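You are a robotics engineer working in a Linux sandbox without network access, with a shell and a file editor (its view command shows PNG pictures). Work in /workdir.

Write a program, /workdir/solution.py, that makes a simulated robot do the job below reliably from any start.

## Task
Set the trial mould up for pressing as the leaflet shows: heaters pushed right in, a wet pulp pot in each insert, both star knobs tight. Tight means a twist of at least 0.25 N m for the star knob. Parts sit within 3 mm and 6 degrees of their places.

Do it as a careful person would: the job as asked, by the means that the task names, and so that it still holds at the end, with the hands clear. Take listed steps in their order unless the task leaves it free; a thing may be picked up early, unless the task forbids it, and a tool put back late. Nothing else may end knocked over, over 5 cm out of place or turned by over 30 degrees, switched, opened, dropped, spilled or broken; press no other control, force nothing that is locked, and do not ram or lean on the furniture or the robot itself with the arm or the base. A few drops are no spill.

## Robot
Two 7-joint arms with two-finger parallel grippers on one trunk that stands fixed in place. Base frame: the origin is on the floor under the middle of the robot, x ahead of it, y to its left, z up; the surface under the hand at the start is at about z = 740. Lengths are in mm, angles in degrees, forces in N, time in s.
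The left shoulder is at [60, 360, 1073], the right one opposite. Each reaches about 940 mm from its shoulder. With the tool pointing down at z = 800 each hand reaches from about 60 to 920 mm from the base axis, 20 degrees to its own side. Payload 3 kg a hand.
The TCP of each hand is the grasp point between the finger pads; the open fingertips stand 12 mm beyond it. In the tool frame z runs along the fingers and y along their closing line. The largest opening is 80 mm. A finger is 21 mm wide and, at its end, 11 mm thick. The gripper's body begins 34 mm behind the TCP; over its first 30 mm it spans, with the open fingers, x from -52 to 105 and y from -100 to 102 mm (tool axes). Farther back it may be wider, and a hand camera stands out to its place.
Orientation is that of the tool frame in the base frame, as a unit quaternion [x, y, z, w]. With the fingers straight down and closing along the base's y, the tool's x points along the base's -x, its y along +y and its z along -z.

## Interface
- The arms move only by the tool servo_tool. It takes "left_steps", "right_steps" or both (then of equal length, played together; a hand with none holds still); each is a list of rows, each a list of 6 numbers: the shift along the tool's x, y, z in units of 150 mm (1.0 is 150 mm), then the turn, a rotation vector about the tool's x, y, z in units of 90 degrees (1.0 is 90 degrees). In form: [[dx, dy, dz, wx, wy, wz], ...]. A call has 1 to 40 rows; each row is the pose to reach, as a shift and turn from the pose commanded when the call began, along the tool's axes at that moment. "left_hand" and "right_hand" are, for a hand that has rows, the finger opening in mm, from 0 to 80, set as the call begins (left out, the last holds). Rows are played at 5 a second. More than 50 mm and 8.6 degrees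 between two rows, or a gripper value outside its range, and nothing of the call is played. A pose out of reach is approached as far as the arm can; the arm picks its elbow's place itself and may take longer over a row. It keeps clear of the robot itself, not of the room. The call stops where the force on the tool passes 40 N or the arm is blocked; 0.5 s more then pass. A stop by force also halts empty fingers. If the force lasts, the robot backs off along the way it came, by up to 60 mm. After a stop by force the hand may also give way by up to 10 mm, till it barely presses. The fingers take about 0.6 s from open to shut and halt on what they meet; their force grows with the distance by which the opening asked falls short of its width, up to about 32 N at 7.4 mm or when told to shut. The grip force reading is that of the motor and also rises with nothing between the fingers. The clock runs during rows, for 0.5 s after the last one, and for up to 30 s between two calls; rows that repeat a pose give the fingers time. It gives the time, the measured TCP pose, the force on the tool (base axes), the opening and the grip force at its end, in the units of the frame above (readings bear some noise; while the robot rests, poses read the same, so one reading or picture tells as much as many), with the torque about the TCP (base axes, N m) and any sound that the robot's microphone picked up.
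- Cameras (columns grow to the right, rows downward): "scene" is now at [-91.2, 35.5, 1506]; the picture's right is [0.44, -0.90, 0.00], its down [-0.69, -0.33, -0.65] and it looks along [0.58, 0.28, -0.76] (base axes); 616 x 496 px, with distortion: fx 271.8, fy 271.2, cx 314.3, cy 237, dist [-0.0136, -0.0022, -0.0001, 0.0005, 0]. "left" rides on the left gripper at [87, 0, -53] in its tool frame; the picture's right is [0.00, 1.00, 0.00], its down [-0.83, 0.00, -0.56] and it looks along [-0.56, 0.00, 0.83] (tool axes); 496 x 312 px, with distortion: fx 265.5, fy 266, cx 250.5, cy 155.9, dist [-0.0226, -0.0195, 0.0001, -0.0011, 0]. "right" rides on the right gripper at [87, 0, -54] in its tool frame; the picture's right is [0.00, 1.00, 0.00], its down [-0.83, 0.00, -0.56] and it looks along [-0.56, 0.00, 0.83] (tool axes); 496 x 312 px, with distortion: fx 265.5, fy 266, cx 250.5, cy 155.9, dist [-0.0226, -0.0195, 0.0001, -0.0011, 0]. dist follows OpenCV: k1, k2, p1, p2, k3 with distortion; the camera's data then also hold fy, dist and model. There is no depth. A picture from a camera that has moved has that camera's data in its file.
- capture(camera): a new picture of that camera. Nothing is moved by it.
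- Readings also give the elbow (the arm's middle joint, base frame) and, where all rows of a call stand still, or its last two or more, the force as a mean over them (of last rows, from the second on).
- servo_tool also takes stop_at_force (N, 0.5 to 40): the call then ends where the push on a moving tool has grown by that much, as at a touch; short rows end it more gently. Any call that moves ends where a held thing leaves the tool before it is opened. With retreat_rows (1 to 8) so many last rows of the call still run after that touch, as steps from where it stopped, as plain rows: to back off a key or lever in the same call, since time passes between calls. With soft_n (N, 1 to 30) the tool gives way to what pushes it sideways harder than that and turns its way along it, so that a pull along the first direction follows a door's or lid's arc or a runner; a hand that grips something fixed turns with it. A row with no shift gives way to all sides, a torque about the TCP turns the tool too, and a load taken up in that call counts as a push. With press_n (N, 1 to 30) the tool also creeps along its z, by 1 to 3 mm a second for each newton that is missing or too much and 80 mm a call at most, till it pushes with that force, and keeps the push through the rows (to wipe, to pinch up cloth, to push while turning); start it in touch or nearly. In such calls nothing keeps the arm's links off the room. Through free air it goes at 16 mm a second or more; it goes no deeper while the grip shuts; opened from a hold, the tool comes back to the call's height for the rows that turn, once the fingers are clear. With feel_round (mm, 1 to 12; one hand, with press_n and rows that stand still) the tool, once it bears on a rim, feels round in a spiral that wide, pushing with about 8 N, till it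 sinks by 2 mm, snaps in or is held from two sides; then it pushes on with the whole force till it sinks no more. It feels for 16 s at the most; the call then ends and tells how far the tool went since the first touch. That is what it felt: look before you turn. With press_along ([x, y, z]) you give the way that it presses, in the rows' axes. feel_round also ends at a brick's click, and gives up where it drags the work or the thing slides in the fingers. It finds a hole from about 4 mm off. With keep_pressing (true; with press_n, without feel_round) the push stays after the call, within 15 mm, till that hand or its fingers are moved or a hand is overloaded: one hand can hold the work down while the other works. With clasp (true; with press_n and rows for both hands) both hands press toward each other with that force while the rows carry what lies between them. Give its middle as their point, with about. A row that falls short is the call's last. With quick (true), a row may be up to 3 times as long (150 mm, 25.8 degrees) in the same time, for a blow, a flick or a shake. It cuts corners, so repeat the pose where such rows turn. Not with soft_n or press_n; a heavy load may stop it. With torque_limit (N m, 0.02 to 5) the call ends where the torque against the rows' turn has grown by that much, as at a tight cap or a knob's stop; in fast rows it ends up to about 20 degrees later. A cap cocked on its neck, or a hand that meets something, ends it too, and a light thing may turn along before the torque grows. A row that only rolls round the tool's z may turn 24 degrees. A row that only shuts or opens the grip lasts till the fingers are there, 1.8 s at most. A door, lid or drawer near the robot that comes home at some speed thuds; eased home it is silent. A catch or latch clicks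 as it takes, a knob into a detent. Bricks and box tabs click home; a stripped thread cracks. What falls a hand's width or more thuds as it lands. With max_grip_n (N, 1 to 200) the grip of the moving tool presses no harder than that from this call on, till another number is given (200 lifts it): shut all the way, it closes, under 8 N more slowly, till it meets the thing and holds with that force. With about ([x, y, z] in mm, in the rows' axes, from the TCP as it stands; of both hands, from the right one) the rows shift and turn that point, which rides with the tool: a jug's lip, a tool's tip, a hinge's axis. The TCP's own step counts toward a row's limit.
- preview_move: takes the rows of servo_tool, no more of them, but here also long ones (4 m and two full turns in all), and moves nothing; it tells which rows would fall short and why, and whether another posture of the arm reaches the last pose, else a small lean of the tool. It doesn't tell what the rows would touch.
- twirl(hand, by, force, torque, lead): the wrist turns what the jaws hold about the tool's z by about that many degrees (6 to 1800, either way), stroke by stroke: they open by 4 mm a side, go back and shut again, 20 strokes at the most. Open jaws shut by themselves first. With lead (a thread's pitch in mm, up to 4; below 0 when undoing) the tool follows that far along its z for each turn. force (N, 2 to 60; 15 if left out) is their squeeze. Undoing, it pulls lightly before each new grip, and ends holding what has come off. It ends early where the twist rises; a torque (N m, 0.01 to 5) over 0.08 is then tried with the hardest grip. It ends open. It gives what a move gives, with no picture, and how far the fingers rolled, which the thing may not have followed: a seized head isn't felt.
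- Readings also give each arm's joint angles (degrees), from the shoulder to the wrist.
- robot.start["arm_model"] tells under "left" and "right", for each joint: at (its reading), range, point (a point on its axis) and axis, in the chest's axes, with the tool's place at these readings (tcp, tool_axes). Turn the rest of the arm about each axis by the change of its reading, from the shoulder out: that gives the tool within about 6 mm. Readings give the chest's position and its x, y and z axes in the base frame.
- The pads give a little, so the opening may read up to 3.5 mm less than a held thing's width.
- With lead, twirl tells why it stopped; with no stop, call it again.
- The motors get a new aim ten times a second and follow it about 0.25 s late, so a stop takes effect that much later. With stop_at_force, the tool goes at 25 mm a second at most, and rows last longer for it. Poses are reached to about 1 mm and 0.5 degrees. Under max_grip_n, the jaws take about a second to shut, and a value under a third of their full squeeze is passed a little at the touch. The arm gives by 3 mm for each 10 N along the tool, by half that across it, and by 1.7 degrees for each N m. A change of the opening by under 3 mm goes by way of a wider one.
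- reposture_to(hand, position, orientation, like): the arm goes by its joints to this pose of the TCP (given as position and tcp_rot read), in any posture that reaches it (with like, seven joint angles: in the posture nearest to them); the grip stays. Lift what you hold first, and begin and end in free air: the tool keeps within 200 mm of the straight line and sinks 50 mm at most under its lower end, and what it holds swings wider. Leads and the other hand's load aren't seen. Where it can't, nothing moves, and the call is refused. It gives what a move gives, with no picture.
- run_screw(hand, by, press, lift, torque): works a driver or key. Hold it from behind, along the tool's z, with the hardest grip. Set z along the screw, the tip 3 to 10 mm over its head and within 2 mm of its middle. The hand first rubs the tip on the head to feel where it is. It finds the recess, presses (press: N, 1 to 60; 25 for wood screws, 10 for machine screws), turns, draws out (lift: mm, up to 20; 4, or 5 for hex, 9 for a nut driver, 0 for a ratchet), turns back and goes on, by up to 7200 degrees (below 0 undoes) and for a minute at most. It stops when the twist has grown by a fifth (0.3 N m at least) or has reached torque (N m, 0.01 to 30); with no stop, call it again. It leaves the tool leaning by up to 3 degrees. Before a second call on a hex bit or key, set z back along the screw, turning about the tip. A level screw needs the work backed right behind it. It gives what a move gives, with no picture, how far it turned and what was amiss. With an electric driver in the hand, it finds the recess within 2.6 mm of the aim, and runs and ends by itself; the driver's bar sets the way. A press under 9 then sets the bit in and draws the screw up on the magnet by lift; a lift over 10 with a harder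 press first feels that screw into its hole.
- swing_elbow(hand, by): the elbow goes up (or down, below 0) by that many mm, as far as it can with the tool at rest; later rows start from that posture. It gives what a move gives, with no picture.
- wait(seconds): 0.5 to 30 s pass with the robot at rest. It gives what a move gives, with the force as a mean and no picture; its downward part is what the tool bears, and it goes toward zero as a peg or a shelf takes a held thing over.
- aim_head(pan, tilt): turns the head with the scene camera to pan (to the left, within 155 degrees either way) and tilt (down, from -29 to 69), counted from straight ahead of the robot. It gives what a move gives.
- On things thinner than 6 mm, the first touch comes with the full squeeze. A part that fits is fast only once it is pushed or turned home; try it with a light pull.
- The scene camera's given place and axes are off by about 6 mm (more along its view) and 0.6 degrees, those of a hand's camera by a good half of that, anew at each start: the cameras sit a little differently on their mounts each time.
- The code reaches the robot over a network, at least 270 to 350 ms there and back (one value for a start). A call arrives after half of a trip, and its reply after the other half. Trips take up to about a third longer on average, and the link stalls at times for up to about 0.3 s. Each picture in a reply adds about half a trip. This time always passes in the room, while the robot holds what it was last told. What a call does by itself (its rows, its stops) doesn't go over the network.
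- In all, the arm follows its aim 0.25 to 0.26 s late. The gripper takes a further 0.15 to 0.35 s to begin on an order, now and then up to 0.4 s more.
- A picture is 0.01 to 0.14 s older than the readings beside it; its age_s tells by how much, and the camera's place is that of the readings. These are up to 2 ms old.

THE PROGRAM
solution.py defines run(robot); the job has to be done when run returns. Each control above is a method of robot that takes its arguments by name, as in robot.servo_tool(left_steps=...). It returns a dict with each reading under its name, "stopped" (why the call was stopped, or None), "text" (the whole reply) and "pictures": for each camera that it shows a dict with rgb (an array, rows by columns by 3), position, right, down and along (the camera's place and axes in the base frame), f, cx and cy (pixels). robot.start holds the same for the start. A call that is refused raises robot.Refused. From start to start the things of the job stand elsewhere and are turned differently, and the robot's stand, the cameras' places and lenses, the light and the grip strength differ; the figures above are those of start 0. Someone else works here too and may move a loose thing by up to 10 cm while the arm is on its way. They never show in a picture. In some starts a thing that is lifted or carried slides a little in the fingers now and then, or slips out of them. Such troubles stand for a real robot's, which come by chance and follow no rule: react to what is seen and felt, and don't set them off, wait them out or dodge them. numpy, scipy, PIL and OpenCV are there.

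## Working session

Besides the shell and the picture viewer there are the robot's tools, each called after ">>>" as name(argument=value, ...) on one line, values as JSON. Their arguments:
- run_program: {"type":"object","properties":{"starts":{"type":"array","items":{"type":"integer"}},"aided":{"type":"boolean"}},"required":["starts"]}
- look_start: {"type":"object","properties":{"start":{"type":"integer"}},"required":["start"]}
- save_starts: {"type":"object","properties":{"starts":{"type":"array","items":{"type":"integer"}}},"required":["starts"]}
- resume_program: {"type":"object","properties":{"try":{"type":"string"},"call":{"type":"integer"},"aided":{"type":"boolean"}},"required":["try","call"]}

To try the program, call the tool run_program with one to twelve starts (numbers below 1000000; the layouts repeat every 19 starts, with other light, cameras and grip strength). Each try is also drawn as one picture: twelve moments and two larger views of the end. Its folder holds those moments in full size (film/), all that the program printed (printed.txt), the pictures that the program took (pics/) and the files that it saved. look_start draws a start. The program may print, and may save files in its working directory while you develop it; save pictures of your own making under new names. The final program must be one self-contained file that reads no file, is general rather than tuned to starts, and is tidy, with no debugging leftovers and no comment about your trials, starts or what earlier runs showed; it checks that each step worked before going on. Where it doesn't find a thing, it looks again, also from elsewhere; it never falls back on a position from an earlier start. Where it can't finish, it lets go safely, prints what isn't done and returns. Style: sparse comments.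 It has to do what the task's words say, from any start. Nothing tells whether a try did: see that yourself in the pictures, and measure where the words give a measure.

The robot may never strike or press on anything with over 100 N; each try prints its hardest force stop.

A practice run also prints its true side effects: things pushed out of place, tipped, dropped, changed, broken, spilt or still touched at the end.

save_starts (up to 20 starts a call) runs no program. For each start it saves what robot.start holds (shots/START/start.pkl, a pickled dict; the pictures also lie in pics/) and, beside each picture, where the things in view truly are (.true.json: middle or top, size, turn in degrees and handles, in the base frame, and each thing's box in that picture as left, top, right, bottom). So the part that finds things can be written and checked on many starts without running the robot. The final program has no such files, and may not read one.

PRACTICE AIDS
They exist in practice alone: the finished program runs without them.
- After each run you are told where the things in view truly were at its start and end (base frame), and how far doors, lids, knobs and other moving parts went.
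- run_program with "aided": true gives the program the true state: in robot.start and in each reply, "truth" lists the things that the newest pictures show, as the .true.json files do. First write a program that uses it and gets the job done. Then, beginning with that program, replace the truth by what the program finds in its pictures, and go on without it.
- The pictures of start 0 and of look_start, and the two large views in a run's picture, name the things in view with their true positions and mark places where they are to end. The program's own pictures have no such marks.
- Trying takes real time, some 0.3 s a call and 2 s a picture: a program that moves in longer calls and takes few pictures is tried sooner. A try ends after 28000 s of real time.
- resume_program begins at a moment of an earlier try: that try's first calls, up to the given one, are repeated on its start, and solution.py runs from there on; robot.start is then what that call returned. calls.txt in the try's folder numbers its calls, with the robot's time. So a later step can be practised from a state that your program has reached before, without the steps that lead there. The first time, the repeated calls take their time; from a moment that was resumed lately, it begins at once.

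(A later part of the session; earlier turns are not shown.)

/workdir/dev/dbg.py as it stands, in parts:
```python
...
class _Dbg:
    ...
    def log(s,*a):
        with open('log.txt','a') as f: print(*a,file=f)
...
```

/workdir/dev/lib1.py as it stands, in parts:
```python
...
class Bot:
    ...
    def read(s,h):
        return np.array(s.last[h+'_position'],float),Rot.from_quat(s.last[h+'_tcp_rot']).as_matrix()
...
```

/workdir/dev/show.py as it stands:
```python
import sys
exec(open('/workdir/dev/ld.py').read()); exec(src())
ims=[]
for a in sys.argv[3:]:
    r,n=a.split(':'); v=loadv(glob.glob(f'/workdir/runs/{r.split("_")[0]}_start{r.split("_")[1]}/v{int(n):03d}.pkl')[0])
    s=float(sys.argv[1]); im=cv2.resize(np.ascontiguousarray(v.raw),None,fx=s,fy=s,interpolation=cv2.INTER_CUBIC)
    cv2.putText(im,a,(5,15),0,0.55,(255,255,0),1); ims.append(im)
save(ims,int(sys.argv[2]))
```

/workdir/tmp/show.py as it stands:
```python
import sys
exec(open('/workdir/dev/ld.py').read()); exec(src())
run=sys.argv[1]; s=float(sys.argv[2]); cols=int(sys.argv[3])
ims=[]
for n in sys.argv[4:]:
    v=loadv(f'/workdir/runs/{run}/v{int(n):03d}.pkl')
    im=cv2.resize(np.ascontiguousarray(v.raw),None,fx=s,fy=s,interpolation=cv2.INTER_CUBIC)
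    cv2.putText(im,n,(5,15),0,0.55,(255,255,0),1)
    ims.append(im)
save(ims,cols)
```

```bash
cd /workdir && cat > dev/lg.py <<'E'
import sys,re
L=open(f'/workdir/runs/{sys.argv[1]}/log.txt').read().split('\n')
t0,t1=float(sys.argv[2]),float(sys.argv[3]); t=0; x=len(sys.argv)>4
for l in L:
    m=re.match(r'  M ([\d.]+)',l)
    if m: t=float(m[1])
    if t0<=t<=t1 and 'survey<' not in l and not re.match(r'  P v\d+$',l) and not l.startswith(('leaflet','calib')) and (x or 'anchor<' not in l and not l.startswith(('base fit','plates'))):
        l=l.replace('play<','').replace('move<','').replace('<complete','').replace("stopped in row","row").replace("the force on the tool changed by as much as was asked; the commanded pose now li","TOUCH")
        if not x: l=re.sub(r' r \[.*?\]','',l); l=re.sub(r' T \[.*?\]','',l); l=re.sub(r' J \[.*?\]','',l); l=re.sub(r'(<\w+)(<\w+)+',r'\1',l); l=re.sub(r'(\d)\.0\b',r'\1',l)
        l=re.sub(r'\((left|right) hand\)','',l); l=re.sub(r'\s+',' ',l).replace('[ ','[').replace(' ]',']').replace(', ',' ').replace(' aim','')
        print(l[:330 if x else 170])
E
python3 dev/lg.py 024_start20 515 537; echo; python3 dev/lg.py 024_start20 900 925; echo;  python3 dev/lg.py 024_start20 1095 1290
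```

```text
 M 515.9 l grip<pick [438.7 1.3 770.] -70 0 0 d [-1.2 -0.7 0.] F [0.8 -0.2 0.7] w 24.3 33.2 
 P v059 sleeve [438 -1 758] y18 t1
 M 520.3 l travel<present [604.6 89.4 900.] -90 0 0 d [-0.9 -0.4 -0.2] F [0.1 -0.4 -1.1] w 24.3 33.5 
 P v060 sleeve [604 88 889] y-2 t0
 M 522.1 l glide<present [604.6 89.6 886.] -90 0 0 d [0.6 -0.1 0.5] F [-0.5 0.3 -0.2] w 24.3 33.1 
 M 524.4 l touch<fit_upright [604.6 89.6 815.] -90 0 0 d [0.4 0.5 48.2] F [-0.1 -0.4 0] w 24.3 33.7 ['row 8 : TOUCH']
 M 526.1 l fit_upright<advance [604.6 89.6 863.2] -90 0 0 d [1.3 0.2 -12.8] F [-1.4 3.6 1.1] w 24.3 32.8 
 M 529.1 l touch<fit_upright [605.9 89.8 815.] -90 -0 0 d [-1. 1. 7.1] F [-1.1 4.2 0.9] w 24.3 33.2 ['row 11 : the force on the tool changed by as much as was asked; the 
 M 531.3 l set_fingers<release [605.9 89.8 822.1] -90 -0 0 d [-1. 1.1 0.1] F [-0.9 0.5 0.3] w 45 0 
 M 533 l glide<rise [605.9 89.8 890.] -90 -0 0 d [-1.3 0.9 -1.4] F [1 -0.6 -0.4] w 45 0 
 M 536.1 l travel<view_base [604.6 124.8 915.] -90 0 0 d [0.1 0.3 -0.] F [-0.4 0 0] w 79.9 0 
 P v061 insert [605 136 800] y-23 t0 heater [577 136 764] y-90 t90 lp pot [605 136 810] y-58 t0 sleeve [605 90 810] y-3 t0
misplaced sleeve []
SETBACK the sleeve isn't seen in its seat

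 M 901.8 l travel<park [392. 650. 980.] -0 0 0 d [-0.8 -0.1 0.3] F [-0.7 -0.6 0.5] w 80 0 
 M 906.5 r travel<pick [575.5 -256.6 802.] 90 0 0 d [-0.1 0.4 -7.5] F [0.2 0.1 -0.2] w 56.1 0.1 
 P v110 r knob [574 -259 749] y-144 t0
sight star knob [573.9 -258.3 740.] [-1.6 -1.69 0.] 0.98 [0. 0. 0.]
grasp right star knob [573.9 -258.3 754. 90. -0. 0.] 0 2
 M 908.5 r glide<pick [573.9 -258.3 792.4] 90 0 0 d [-0.9 -1. -6.9] F [-0.3 0.5 -0.2] w 56.1 0.1 
 M 911.3 r touch<pick [573.9 -258.3 754.] 90 0 0 d [-0.8 -1. -2.4] F [1.3 -0.7 -0.5] w 56.1 0.4 ['row 9 : the force on the tool changed by as much as was asked; the comma
SETBACK grasp failed
 M 912.9 r glide<pick [573.9 -258.3 802.] 90 0 0 d [-2.9 0.1 0.6] F [0.5 0.3 0] w 56.1 0 
grasp right star knob [573.9 -258.3 754. 120. -0. 0.] 0 1
 M 916.5 r travel<pick [573.9 -258.3 802.] 120 0 0 d [0.1 -1.1 0.2] F [-0.3 0.1 0.4] w 56.1 0.1 
 P v111 r knob [574 -259 749] y-144 t0
sight star knob [574.18 -259.13 740.] [0.29 -0.83 0.] 0.96 [0. 0. 0.]
grasp right star knob [574.18 -259.13 754. 120. -0. 0.] 0 2
 M 918.5 r glide<pick [574.2 -259.1 792.4] 120 0 0 d [0.5 0.5 1.] F [-0.7 0.8 -0.3] w 56.1 0 
 M 921.2 r touch<pick [574.2 -259.1 754.] 120 0 0 d [-0.9 -0.2 0.5] F [0.9 0.9 -0.4] w 56.1 0 
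 M 923.2 r grip<pick [574.2 -259.1 754.] 120 0 0 d [-1.1 -0.2 0.2] F [0.3 0.2 0.4] w 36 33.2 
 P v112 r knob [574 -259 749] y-144 t0

 M 1121.8 r tighten<fit_knob [604.7 90.4 854.6] -81 -0 0 d [-0.5 -1.1 -0.3] F [0 0.1 -0.9] w 54.6 0.1 ['fingers rolled: 595' 'strokes: 6' 'stopped: the twist at the wrist
 M 1123.3 r glide<rise [604.2 89.3 900.] 35 -0 -0 d [1. 0.3 -0.8] F [-0.7 0.2 -0.4] w 54.6 0 
 M 1127.6 r travel<view_base [604.7 55.5 915.] 90 0 0 d [0. 1.1 -0.3] F [0.3 0.1 0.3] w 79.4 0.1 
 P v114 sleeve [605 90 810] y-3 t0 r knob [605 90 846] y22 t0
misplaced star knob [array([0.56 -0.01 0.])]
STEP 14 star knob (0 110 838)
SETBACK no star knob is seen
 M 1134.1 r travel<park [400. -500. 980.] -0 0 0 d [0.5 -0.6 1.5] F [0.4 0.2 -0.3] w 79.4 0 
BENCH [604.03 199.69 0.] 0 [('r knob' [829 -117 740] 0 0 0)]
STEP 14 star knob (0 110 838)
 M 1163 r travel<park [400. -500. 980.] -0 0 0 d [1.8 0.9 -1.4] F [0.8 0.2 0.4] w 19.4 0.1 
 M 1168.1 l travel<view_base [604. 344.7 915.] -90 0 0 d [-1.9 -1.5 0.5] F [-0.1 0.5 -0.3] w 80.1 0 
 P v127 sleeve [605 310 810] y-11 t0
misplaced star knob []
grasp right star knob [829.21 -116.97 756.73 70. 24. 0.] 24 95
 M 1173.4 l travel<park [392. 650. 980.] -0 0 0 d [-3. 3.6 -0.1] F [-0.6 -0.6 -0.4] w 80.1 0 
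 M 1179.5 r travel<pick [822.5 -135.3 800.6] 70 24 0 d [2.7 -1.5 0.6] F [0.8 -0.4 0.2] w 55.4 0.1 
 P v128 r knob [827 -118 749] y-69 t0
sight star knob [828.22 -118.57 740.] [-0.99 -1.61 0.] 0.92 [0. 0. 0.]
grasp right star knob [828.22 -118.57 756.73 70. 24. 0.] 24 93
 M 1181.7 r glide<pick [822.9 -133.2 791.8] 70 24 0 d [0.4 -0.1 -1.3] F [0.7 0.9 -0.3] w 55.4 0 
 M 1184.3 r touch<pick [828.2 -118.6 756.7] 70 24 0 d [1.6 -0.6 -0.8] F [-0.2 -0.1 -0.3] w 55.4 0.1 
 M 1186.9 r grip<pick [828.2 -118.6 756.7] 70 24 0 d [1.6 -0.8 -0.9] F [0.7 0.2 0.2] w 35.4 32.6 
 P v129 r knob [829 -118 749] y-68 t1
set down star knob [424. 0. 756.08 25. 24. 0.] [424.15 0.07 740.] 25 0
 M 1196.7 r travel<set_down [424. 0. 774.1] 25 24 0 d [0.5 2.1 -0.2] F [-0.1 -0.3 0.1] w 35.4 32.8 
 M 1199.3 r touch<set_down [424. 0. 750.1] 25 24 0 d [0.6 0.4 5.] F [-0.4 -0.7 0] w 35.4 33.1 ['row 9 : the force on the tool changed by as much as was asked; the command
 M 1201.1 r set_fingers<release [424. 0. 755.1] 25 24 0 d [0.6 0.5 0.] F [0.1 -0.5 -0.8] w 55.6 0.1 
 M 1202.5 r glide<rise [424. 0. 804.1] 25 24 0 d [0.4 -0.9 2.1] F [0.9 0.1 0.2] w 55.6 0.2 
grasp left star knob [424.15 0.07 754. -75. -0. 0.] 0 5
 M 1209.2 r travel<park [400. -500. 980.] -0 0 0 d [-0.2 -2.1 -1.4] F [0 0.5 -0.1] w 55.6 0 
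 M 1216.2 l travel<pick [424.2 0.1 802.] -75 0 0 d [-2.6 1.4 4.] F [-0.4 0 0.2] w 55.9 0.1 
 P v130 r knob [425 1 749] y-112 t0
sight star knob [424.41 1.27 740.] [0.26 1.2 0.] 0.97 [0. 0. 0.]
grasp left star knob [424.41 1.27 754. -80. -0. 0.] 0 5
 M 1218.2 l glide<pick [424.4 1.3 792.4] -80 0 0 d [-2.2 1.7 4.3] F [0.6 -0.9 -0.7] w 55.9 0.1 
 M 1220.9 l touch<pick [424.4 1.3 754.] -80 0 0 d [-3.3 2.6 4.4] F [-0.2 0.1 -0.2] w 55.9 0.1 
 M 1223.1 l grip<pick [424.4 1.3 754.] -80 0 0 d [-3.5 2.7 4.] F [-0.1 0.2 0.8] w 36.4 33.2 
 P v131 r knob [422 0 749] y-113 t0
 M 1229.5 l travel<present [604.5 312.7 900.] -90 0 0 d [-4.5 0.5 1.7] F [0 -0.4 -0.1] w 36.4 33 
 P v132 sleeve [605 310 810] y-11 t0 r knob [600 310 894] y-123 t1
 M 1231.2 l glide<present [604.4 312.8 874.] -90 0 0 d [-2.4 -0.1 2.1] F [0.1 -0.5 -0.1] w 36.4 32.6 
 M 1233.9 l touch<fit_knob [604.4 312.8 856.] -90 0 0 d [-3. 3.4 8.4] F [0 0.1 0.6] w 36.4 33.1 ['row 9 : TOUCH']
 M 1259.1 l tighten<fit_knob [604.4 312.8 864.4] -90 0 0 d [-2.7 2.7 -3.9] F [0.9 0.4 -0.3] w 0 25.8 ['heard: thud' 'fingers rolled: 140' 'strokes: 2' 'stopped: the grip 
 M 1261.5 l tighten<fit_knob [601.7 315.5 860.5] -50 1 -0 d [0. 0. 0.] F [-0.5 -0.4 0.1] w 0 26 ['fingers rolled: 0' 'strokes: 0' 'stopped: the jaws are shut and hold not
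 M 1263.8 l tighten<fit_knob [601.7 315.5 860.5] -50 1 -0 d [0. 0. 0.] F [0.5 0.8 0] w 0 26.2 ['fingers rolled: 0' 'strokes: 0' 'stopped: the jaws are shut and hold nothi
 M 1266.1 l tighten<fit_knob [601.7 315.5 860.5] -50 1 -0 d [0. 0. 0.] F [0.8 0.4 0.3] w 0 25.6 ['fingers rolled: 0' 'strokes: 0' 'stopped: the jaws are shut and hold not
 M 1268.4 l tighten<fit_knob [601.7 315.5 860.5] -50 1 -0 d [0. 0. 0.] F [-0.5 -0.8 0.1] w 0 25.8 ['fingers rolled: 0' 'strokes: 0' 'stopped: the jaws are shut and hold n
 M 1270.7 l tighten<fit_knob [601.7 315.5 860.5] -50 1 -0 d [0. 0. 0.] F [0 -0.4 0.8] w 0 25.8 ['fingers rolled: 0' 'strokes: 0' 'stopped: the jaws are shut and hold noth
 M 1273.1 l tighten<fit_knob [601.7 315.5 860.5] -50 1 -0 d [0. 0. 0.] F [-0.4 0 0.5] w 0 26.1 ['fingers rolled: 0' 'strokes: 0' 'stopped: the jaws are shut and hold noth
 M 1274.4 l glide<rise [601.7 315.5 900.] -50 1 -0 d [-0.8 1.2 -0.9] F [0.9 0.2 -0.4] w 0 25.6 
SETBACK the star knob doesn't get tight
 M 1279.9 l travel<park [392. 650. 980.] -0 0 0 d [0.6 0.7 0.9] F [-0.2 -0.4 0] w 0 25.7 
```

```bash
cd /workdir && python3 dev/lg.py 024_start20 1280 1830 | cut -c1-200; python3 dev/show.py 1.3 3 024_20:61 024_20:74 024_20:132 024_20:145 024_20:114 024_20:127
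```

```text
 P v140 insert [605 136 800] y-23 t0 lp pot [605 136 810] y-58 t0
BENCH [605.56 200.14 0.] 0.1 [('r knob' [596 361 740] 0 0 0)]
STEP 14 star knob (0 110 838)
 M 1309.5 r travel<park [400. -500. 980.] -0 0 0 d [-4.8 -15.8 -1.] F [-0.3 -0.1 1.3] w 20.5 0 
 M 1315 l travel<view_base [605.4 345.1 915.] -90 0 0 d [1.1 -9.2 0.3] F [-0.6 0.2 0.9] w 80 0 
 P v145 sleeve [605 310 810] y-11 t0 r knob [596 361 749] y-97 t180
misplaced star knob []
grasp left star knob [596.04 360.66 756.73 -80. 24. 0.] 24 193
 M 1318.5 l travel<pick [592.7 379.9 800.6] -80 24 0 d [1.8 -8.3 -0.8] F [-0.2 0.4 -1] w 55.9 0 
 P v146 r knob [596 361 749] y-97 t180
sight star knob [595.71 364.09 740.] [-0.33 3.42 0.] 0.78 [0. 0. 0.]
grasp left star knob [595.71 364.09 756.73 -80. 24. 0.] 24 195
 M 1320.8 l glide<pick [593. 379.5 791.8] -80 24 0 d [0.9 -7. -0.3] F [0.6 -0.1 -0.4] w 55.9 0 
 M 1323.4 l touch<pick [595.7 364.1 756.7] -80 24 0 d [-0.6 -8. -0.2] F [-0.6 0 -0.1] w 55.9 0.1 
 M 1325.4 l grip<pick [595.7 364.1 756.7] -80 24 0 d [-0.6 -8.1 -0.2] F [-1 0 0.4] w 35 33 
 P v147 r knob [594 361 749] y-96 t180
set down star knob [552. 400. 756.5 -80. 24. 0.] [550.64 407.74 740.] -80.00000000000003 0
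 M 1329.5 l travel<set_down [552. 400. 774.5] -80 24 0 d [-0.1 -8.2 -0.3] F [0.3 1.1 -0.3] w 35 32.3 
 M 1332.1 l touch<set_down [552. 400. 750.5] -80 24 0 d [-1.3 -9.4 6.9] F [-0.9 -0.2 0.4] w 35 32.7 ['row 9 : TOUCH']
 M 1333.9 l set_fingers<release [552. 400. 757.4] -80 24 0 d [0.3 -10. -1.4] F [-0.6 0.5 -0.2] w 56.1 0 
 M 1335.4 l glide<rise [552. 400. 804.5] -80 24 0 d [-1. -6.8 -2.7] F [-0.3 0.5 -0.1] w 56.1 0.1 
grasp left star knob [550.64 407.74 754. -90. -0. 0.] 0 0
 M 1338.8 l travel<pick [550.6 407.7 802.] -90 0 0 d [-1.2 1.7 -0.7] F [0.1 0.4 0.6] w 56.1 0.2 
 P v148 r knob [551 396 749] y-96 t180
sight star knob [551.63 397.23 740.] [0.99 -10.5 0.] 0.96 [0. 0. 0.]
grasp left star knob [551.63 397.23 754. -90. -0. 0.] 0 11
 M 1341.1 l glide<pick [551.6 397.2 792.4] -90 0 0 d [-1.4 -0.8 1.5] F [-0.1 0.2 -0.7] w 56.1 0 
 M 1343.7 l touch<pick [551.6 397.2 754.] -90 0 0 d [-0.5 1.1 -0.8] F [0.5 -0.8 0] w 56.1 0.1 
 M 1346 l grip<pick [551.6 397.2 754.] -90 0 0 d [-0.5 1.2 -1.1] F [-0.1 0.9 0.1] w 36.1 32.7 
 P v149 r knob [551 396 749] y-96 t180
 M 1349.6 l travel<present [604.9 311.1 900.] -90 0 0 d [-0.2 1.5 0.8] F [0.4 -0.5 0.4] w 36.1 33.6 
 P v150 sleeve [605 310 810] y-11 t0 r knob [604 310 896] y-96 t180
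 M 1351.5 l glide<present [604.9 311.2 869.2] -90 0 0 d [-0.1 0.2 -0.4] F [-0.7 -0.5 -0.6] w 36.1 32.5 
 M 1354 l touch<fit_knob [604.9 311.2 851.2] -90 0 0 d [-0.1 0.3 9.3] F [-0.3 0.1 0.9] w 36.1 33 ['row 8 : TOUCH']
 M 1420.1 l tighten<fit_knob [604.9 311.2 860.5] -90 0 0 d [-0.7 -1. -1.1] F [-0.4 0.8 -0.2] w 55.3 0.1 ['fingers rolled: 900' 'strokes: 7']
 M 1487.4 l tighten<fit_knob [604.2 310.2 859.4] -91 -0 -1 d [1.4 -0.2 -0.4] F [0.5 -0.2 0.4] w 54.9 0.1 ['fingers rolled: 900' 'strokes: 7']
 M 1555 l tighten<fit_knob [605.6 310. 859.] -91 -0 -0 d [0.3 -0.5 -0.5] F [-0.4 -0.7 0.5] w 54.9 0.1 ['fingers rolled: 900' 'strokes: 7']
 M 1622.5 l tighten<fit_knob [605.9 309.5 858.5] -92 -0 -1 d [-0.5 0.1 -0.9] F [-0.5 0 -0.6] w 54.4 0 ['fingers rolled: 900' 'strokes: 7']
 M 1689.7 l tighten<fit_knob [605.4 309.6 857.6] -92 0 -1 d [0.2 0. 2.] F [0.5 0 0.2] w 54.5 0.2 ['fingers rolled: 900' 'strokes: 7']
 M 1757.4 l tighten<fit_knob [605.6 309.6 859.6] -93 0 -1 d [-0.3 -0.6 -0.2] F [0.3 -1.1 -0.2] w 54.5 0.1 ['fingers rolled: 900' 'strokes: 7']
 M 1825.8 l tighten<fit_knob [605.3 309. 859.4] -93 0 -1 d [-0.2 -0.5 0.5] F [-0.4 -0.2 -0.4] w 54.5 0 ['fingers rolled: 900' 'strokes: 7']
 M 1827.2 l glide<rise [605.1 308.5 900.] -94 0 -1 d [-0.6 1.3 -0.6] F [0.4 -0.5 -0.3] w 54.5 0.1 
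SETBACK the star knob doesn't get tight
```

View /workdir/tmp/m.png

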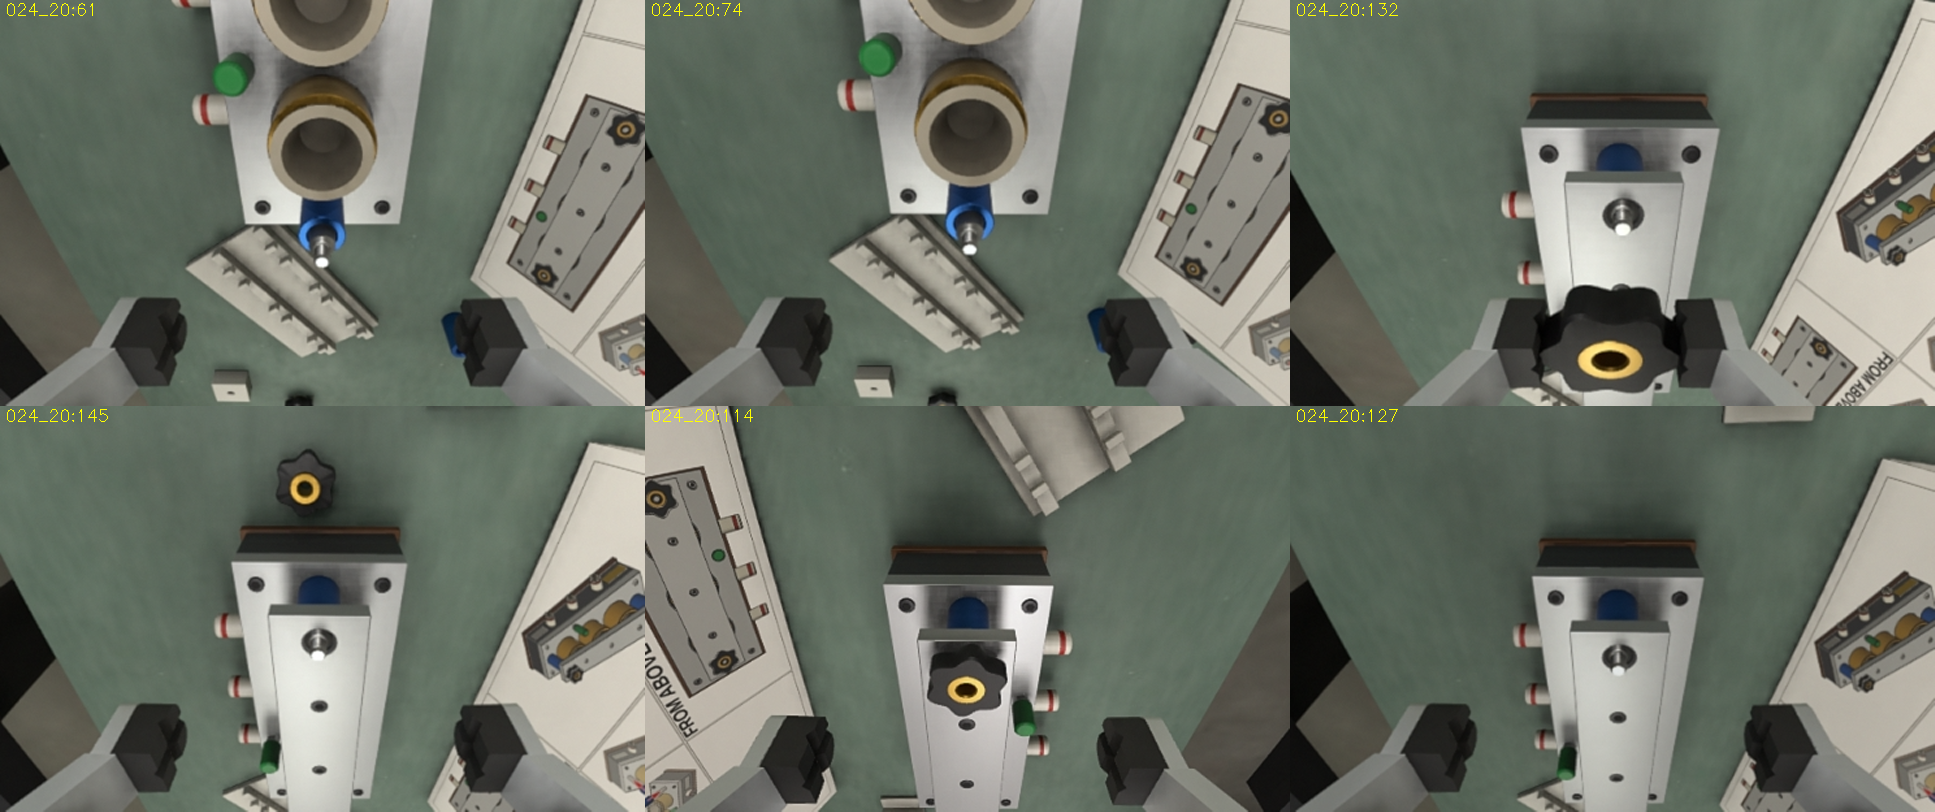

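```bash
cd /workdir && python3 dev/lg.py 024_start32 95 285 | grep -v "glide<fit_heater\|^ P v0[0-9]* *$" | cut -c1-150 | awk '!/touch<fit_heater/ || n++%4==0'
```

```text
 M 95.3 r travel<fit_heater [361.9 213. 803.1] 0 0 0 d [0.4 -0.1 0.2] F [-0.5 0.1 0] w 16.7 31.7 
 M 97.7 r touch<fit_heater [361.9 213. 768.1] 0 0 0 d [-0.4 0.8 -0.3] F [0.6 0.7 -0.1] w 16.7 32 
 M 105.7 r set_fingers<release [427.9 213.1 768.1] 0 0 0 d [-0.9 0. -0.] F [-0.8 -0.2 0.7] w 35.4 0.1 
 M 109.2 r set_fingers<fit_heater [395.9 213. 773.] 0 0 0 d [-0.4 0.1 -0.2] F [0.9 -1 0.9] w 0 24.8 
 M 112.7 r touch<push_heater [425.9 213.1 773.] 0 0 0 d [-6.5 -0.2 0.4] F [-15.8 -2.4 4.4] w 0 25.6 
 M 114.2 r glide<push_heater [411.9 213.1 773.] 0 0 0 d [0.4 0.8 0.6] F [0.4 0.9 0.1] w 0 25.1 
 M 115.6 r glide<rise [411.9 213.1 815.] 0 0 0 d [0.1 -0.6 -1.7] F [-0.4 0.1 -0.4] w 0 25 
 M 117.7 r travel<view_base [429. 181.1 895.] 0 0 0 d [0.9 0.2 -0.6] F [0 -0.3 -0.2] w 80.1 0.1 
misplaced heater [array([0.  0.02 0.])]
STEP 1 heater (-63 0 764)
jutting 0
grasp right heater [328.85 -27.94 764.64 16.65 1.05 0.] 0 3
 M 122.1 r travel<pick [328. -28.2 812.6] 17 1 0 d [-0.1 1.1 -0.4] F [0.1 -0.9 -0.8] w 36 0 
 P v019 heater [361 -19 764] y-73 t90 cradle [363 -18 752] y-73 t0
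sight heater [328.67 -28.57 761.71] [-0.24 -0.65 0.57] 0.64 [17.3 -0.91 0.]
grasp right heater [328.67 -28.57 765.21 17.3 -0. 0.] 0 5
 M 125.1 r glide<pick [328.7 -28.6 803.6] 17 0 0 d [-0.5 -1.6 -0.2] F [-0.7 0.2 0.5] w 36 0 
 M 127.7 r touch<pick [328.7 -28.6 765.2] 17 0 0 d [-0.5 0.5 1.3] F [0.7 1.5 -0.2] w 36 0.1 
 M 129.7 r grip<pick [328.7 -28.6 765.2] 17 0 0 d [-0.5 0.4 1.2] F [0 -0.5 1] w 16.8 31.7 
 P v020 heater [361 -19 764] y-73 t90 cradle [363 -18 752] y-73 t0
 M 134.2 r travel<present [440.8 149.2 900.] 0 0 0 d [-0.5 0.3 -0.7] F [0.4 -0.2 -1.1] w 16.7 32.3 
 P v021 heater [474 149 898] y-90 t90
 M 137.2 r travel<fit_heater [361.8 149.5 803.3] -0 0 0 d [1.2 -0.9 1.7] F [-0.4 0.5 -1] w 16.8 32.4 
 M 142.7 r touch<fit_heater [383.8 149.4 768.3] -0 0 0 d [-7. 0.5 -1.3] F [-1.2 0.3 -1.2] w 16.7 32.2 ['row 11 : the force on the tool changed by as m
 M 163.8 r touch<fit_heater [383.8 146.4 768.3] -0 0 0 d [-10.4 -0. 0.1] F [0 0.2 -1] w 16.7 32.7 ['row 7 : the force on the tool changed by as much a
 M 184.2 r touch<fit_heater [383.8 152.4 765.3] -0 0 0 d [-8.8 -0.4 -0.3] F [-0.1 -1.1 -0.7] w 16.7 31.7 ['row 8 : the force on the tool changed by as
SETBACK the heater doesn't find its bore
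 M 202.7 r glide<rise [367.2 149.5 812.3] -0 0 0 d [-1. 0.3 -1.7] F [0.2 0 -0.1] w 16.7 31.6 
set down heater [392. -144. 753.2 -45.01 0. 0.] [392.17 -144.17 748.87] -45.0072305354289 0
 M 209.1 r travel<set_down [392. -144. 771.2] -45 0 0 d [0.6 -0.5 0.2] F [-0.2 0.7 0.1] w 16.7 32.5 
 M 211.8 r touch<set_down [392. -144. 747.2] -45 0 0 d [-0.2 0.3 4.2] F [-0.2 0.3 0.2] w 16.7 32.3 ['row 10 : the force on the tool passed its limit a
 M 213.7 r set_fingers<release [391.8 -143.7 751.4] -45 -0 0 d [0. 0. 0.] F [-0.2 0.2 -0.3] w 35.7 0 
 M 215.1 r glide<rise [391.8 -143.7 801.2] -45 0 0 d [0.8 -0.8 0.2] F [0.7 0.3 0.5] w 35.7 0 
 M 220.2 r travel<park [400. -500. 980.] -0 0 0 d [1.4 -0.8 -0.9] F [0.1 0 0.1] w 35.7 0 
 P v023 heater [416 -168 748] y-136 t88
 P v031 d base [505 150 794] y-90 t0
BENCH [504.35 150.04 0.] -0 [('heater' [394 -145 764] -42 0 0) ('heater' [309 27 764] 16 0 0) ('sensor' [662 -323 740] 0 0 0) ('insert' [318 442 740] 
STEP 1 heater (-63 0 764)
 M 262.4 r travel<park [400. -500. 980.] -0 0 0 d [-0.2 -21.6 -1.3] F [0.3 -0.7 -0.1] w 20.1 0.2 
 M 269.2 l travel<view_base [429.4 150. 895.] -0 0 0 d [-2.1 -9.2 1.1] F [0.2 -0.4 0.4] w 79.6 0.1 
misplaced heater []
jutting 0
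grasp left heater [308.76 27.3 767.5 16.44 -0. 0.] 0 2
 M 273.2 l travel<pick [308.8 27.3 815.5] 16 -0 0 d [-2.3 -8.2 0.7] F [-0.2 0.7 -0.3] w 35.9 0.1 
 P v035 heater [344 36 764] y-73 t90
sight heater [310.74 25.47 760.76] [1.99 -1.83 -3.24] 0.62 [17.36 -0.31 0.]
grasp left heater [310.74 25.47 764.26 17.36 -0. 0.] 0 5
 M 275.4 l glide<pick [310.7 25.5 802.7] 17 0 0 d [-1.4 -8.3 1.2] F [-0.8 0.1 0.1] w 35.9 0.1 
 M 278 l touch<pick [310.7 25.5 764.3] 17 0 0 d [-2. -7.7 -0.1] F [0 -0.5 -0.2] w 35.9 0 
 M 280.1 l grip<pick [310.7 25.5 764.3] 17 0 0 d [-2.3 -7.3 -0.3] F [-0.4 2.3 -0.3] w 17 32.2 
 P v036 heater [346 30 764] y-72 t90
 M 283.1 l travel<present [437.2 149.7 900.] -0 0 0 d [-81.3 -87.5 -85.] F [1 1.1 0] w 0.1 24.9 ['row 8 : the held thing left the tool; the commanded 
SETBACK the heater slipped from the fingers
 M 284.5 l glide<rise [355.9 62.2 865.] 11 -0 -0 d [-3.2 -1.1 0.6] F [0 -1.1 -0.3] w 0.1 25 
```

```bash
cd /workdir && python3 dev/lg.py 024_start32 137 202 | grep "touch<fit_heater" | cut -c1-130; grep "P v02[01]" runs/024_start32/log.txt; python3 dev/lg.py 024_start32 60 104 | cut -c1-150; python3 dev/show.py 1.3 3 024_32:19 024_32:20 024_32:21 024_32:15 024_32:16 024_32:17
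```

```text
 M 139.7 r touch<fit_heater [361.8 149.5 768.3] -0 0 0 d [-0.3 0. 0.5] F [-0.5 -0.5 -0.5] w 16.8 31.8 
 M 142.7 r touch<fit_heater [383.8 149.4 768.3] -0 0 0 d [-7. 0.5 -1.3] F [-1.2 0.3 -1.2] w 16.7 32.2 ['row 11 : the force on the 
 M 148.2 r touch<fit_heater [383.8 149.4 771.3] -0 0 0 d [-10. 0.7 -0.7] F [-1.1 0 0] w 16.7 32.4 ['row 9 : the force on the tool 
 M 153.6 r touch<fit_heater [383.8 149.4 765.3] -0 0 0 d [-8.9 -0.1 0.7] F [-0.2 0.3 0.8] w 16.7 32.9 ['row 9 : the force on the t
 M 158.8 r touch<fit_heater [383.8 152.4 768.3] -0 0 0 d [-9.8 0.7 -0.1] F [0 0.4 -0.5] w 16.7 32.1 ['row 9 : the force on the too
 M 163.8 r touch<fit_heater [383.8 146.4 768.3] -0 0 0 d [-10.4 -0. 0.1] F [0 0.2 -1] w 16.7 32.7 ['row 7 : the force on the tool 
 M 169.2 r touch<fit_heater [383.8 149.4 774.3] -0 0 0 d [-9.7 0.3 0.5] F [-0.1 0.1 -0.5] w 16.7 31.4 ['row 8 : the force on the t
 M 174.1 r touch<fit_heater [383.8 152.4 772.3] -0 0 0 d [-11. 1.5 -0.3] F [-0.4 1.1 -0.7] w 16.7 32.4 ['row 8 : the force on the 
 M 179.1 r touch<fit_heater [383.8 146.4 772.3] -0 0 0 d [-10.5 -0.3 -0.5] F [-0.1 0 -0.1] w 16.7 32.2 ['row 8 : the force on the 
 M 184.2 r touch<fit_heater [383.8 152.4 765.3] -0 0 0 d [-8.8 -0.4 -0.3] F [-0.1 -1.1 -0.7] w 16.7 31.7 ['row 8 : the force on th
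 M 189.4 r touch<fit_heater [383.8 146.4 765.3] -0 0 0 d [-10.1 0.5 -1.] F [-0.2 -0.5 -1.5] w 16.7 32 ['row 9 : the force on the t
 M 194.7 r touch<fit_heater [383.8 149.4 777.3] -0 0 0 d [-11.5 0.5 -0.3] F [-0.8 -0.9 -0.4] w 16.7 31.9 ['row 8 : the force on th
 M 200 r touch<fit_heater [383.8 149.4 762.3] -0 0 0 d [-10.6 1. -0.1] F [-0.6 0.1 -0.1] w 16.7 32 ['row 7 : the force on the tool
  P v020 heater [361.0, -19.0, 764.0] y-73 t90 cradle [363.0, -18.0, 752.0] y-73 t0
  P v021 heater [474.0, 149.0, 898.0] y-90 t90
 M 61.1 r grip<pick [354.8 236.6 770.] 40 0 0 d [-0.2 -0.3 -0.5] F [-0.3 0 0.4] w 51.1 31.9 
 P v014 insert [356 237 760] y99 t0
set down insert [520. -48. 769.65 85. 0. 0.] [520.02 -47.75 740.] 85 0
 M 67.9 r travel<set_down [520. -48. 787.6] 85 0 0 d [0.9 0.2 -0.4] F [0.2 -0.1 -4.1] w 51.1 32.1 
 M 70.6 r touch<set_down [520. -48. 763.6] 85 0 0 d [1. 0.8 5.8] F [-0.9 -0.1 -3] w 51.1 32 ['row 9 : the force on the tool changed by as much as was 
 M 72.5 r set_fingers<release [520. -48. 769.4] 85 0 0 d [-0.1 1. -0.1] F [-0.5 0.5 -0.6] w 66.1 0 
 M 73.9 r glide<rise [520. -48. 817.6] 85 0 0 d [-0.6 -0.7 0.6] F [0.4 -0.3 0.1] w 66.1 0 
jutting 0
grasp right heater [342.77 -84.14 767.49 19.84 -0. 0.] 0 9
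 M 78.8 r travel<pick [342.8 -84.1 815.5] 20 -0 0 d [-0.2 0.8 1.2] F [-0.1 0.9 -0.4] w 36 0 
 P v015 heater [377 -74 764] y-73 t90
sight heater [344.03 -85.05 763.4] [1.26 -0.91 -0.59] 0.63 [16.95 -0.21 0.]
grasp right heater [344.03 -85.05 766.9 16.95 -0. 0.] 0 6
 M 81.7 r glide<pick [344. -85. 805.3] 17 0 0 d [0.8 0.2 0.9] F [-0.7 -0.1 0] w 36 0.1 
 M 84.4 r touch<pick [344. -85. 766.9] 17 0 0 d [0.3 -0.8 0.8] F [-0.8 -0.8 -0.7] w 36 0 
 M 86.4 r grip<pick [344. -85. 766.9] 17 0 0 d [0.2 -0.6 0.9] F [-0.3 1.4 0.1] w 16.7 32.3 
 P v016 heater [378 -74 764] y-73 t90
 M 92.2 r travel<present [440.9 213.3 900.] 0 0 0 d [1.4 0.7 -2.] F [-0.1 -0.6 -0.1] w 16.7 31.8 
 P v017 heater [477 215 896] y-89 t90
 M 95.3 r travel<fit_heater [361.9 213. 803.1] 0 0 0 d [0.4 -0.1 0.2] F [-0.5 0.1 0] w 16.7 31.7 
 M 97.7 r touch<fit_heater [361.9 213. 768.1] 0 0 0 d [-0.4 0.8 -0.3] F [0.6 0.7 -0.1] w 16.7 32 
 M 101.1 r touch<fit_heater [383.9 213. 768.1] 0 0 0 d [0.3 -0. -0.9] F [-0.2 -0.6 0.8] w 16.7 32.3 
 M 104 r touch<fit_heater [427.9 213.1 768.1] 0 0 0 d [-0.7 0. -0.1] F [0.4 0 -0.5] w 16.7 31.7 
```

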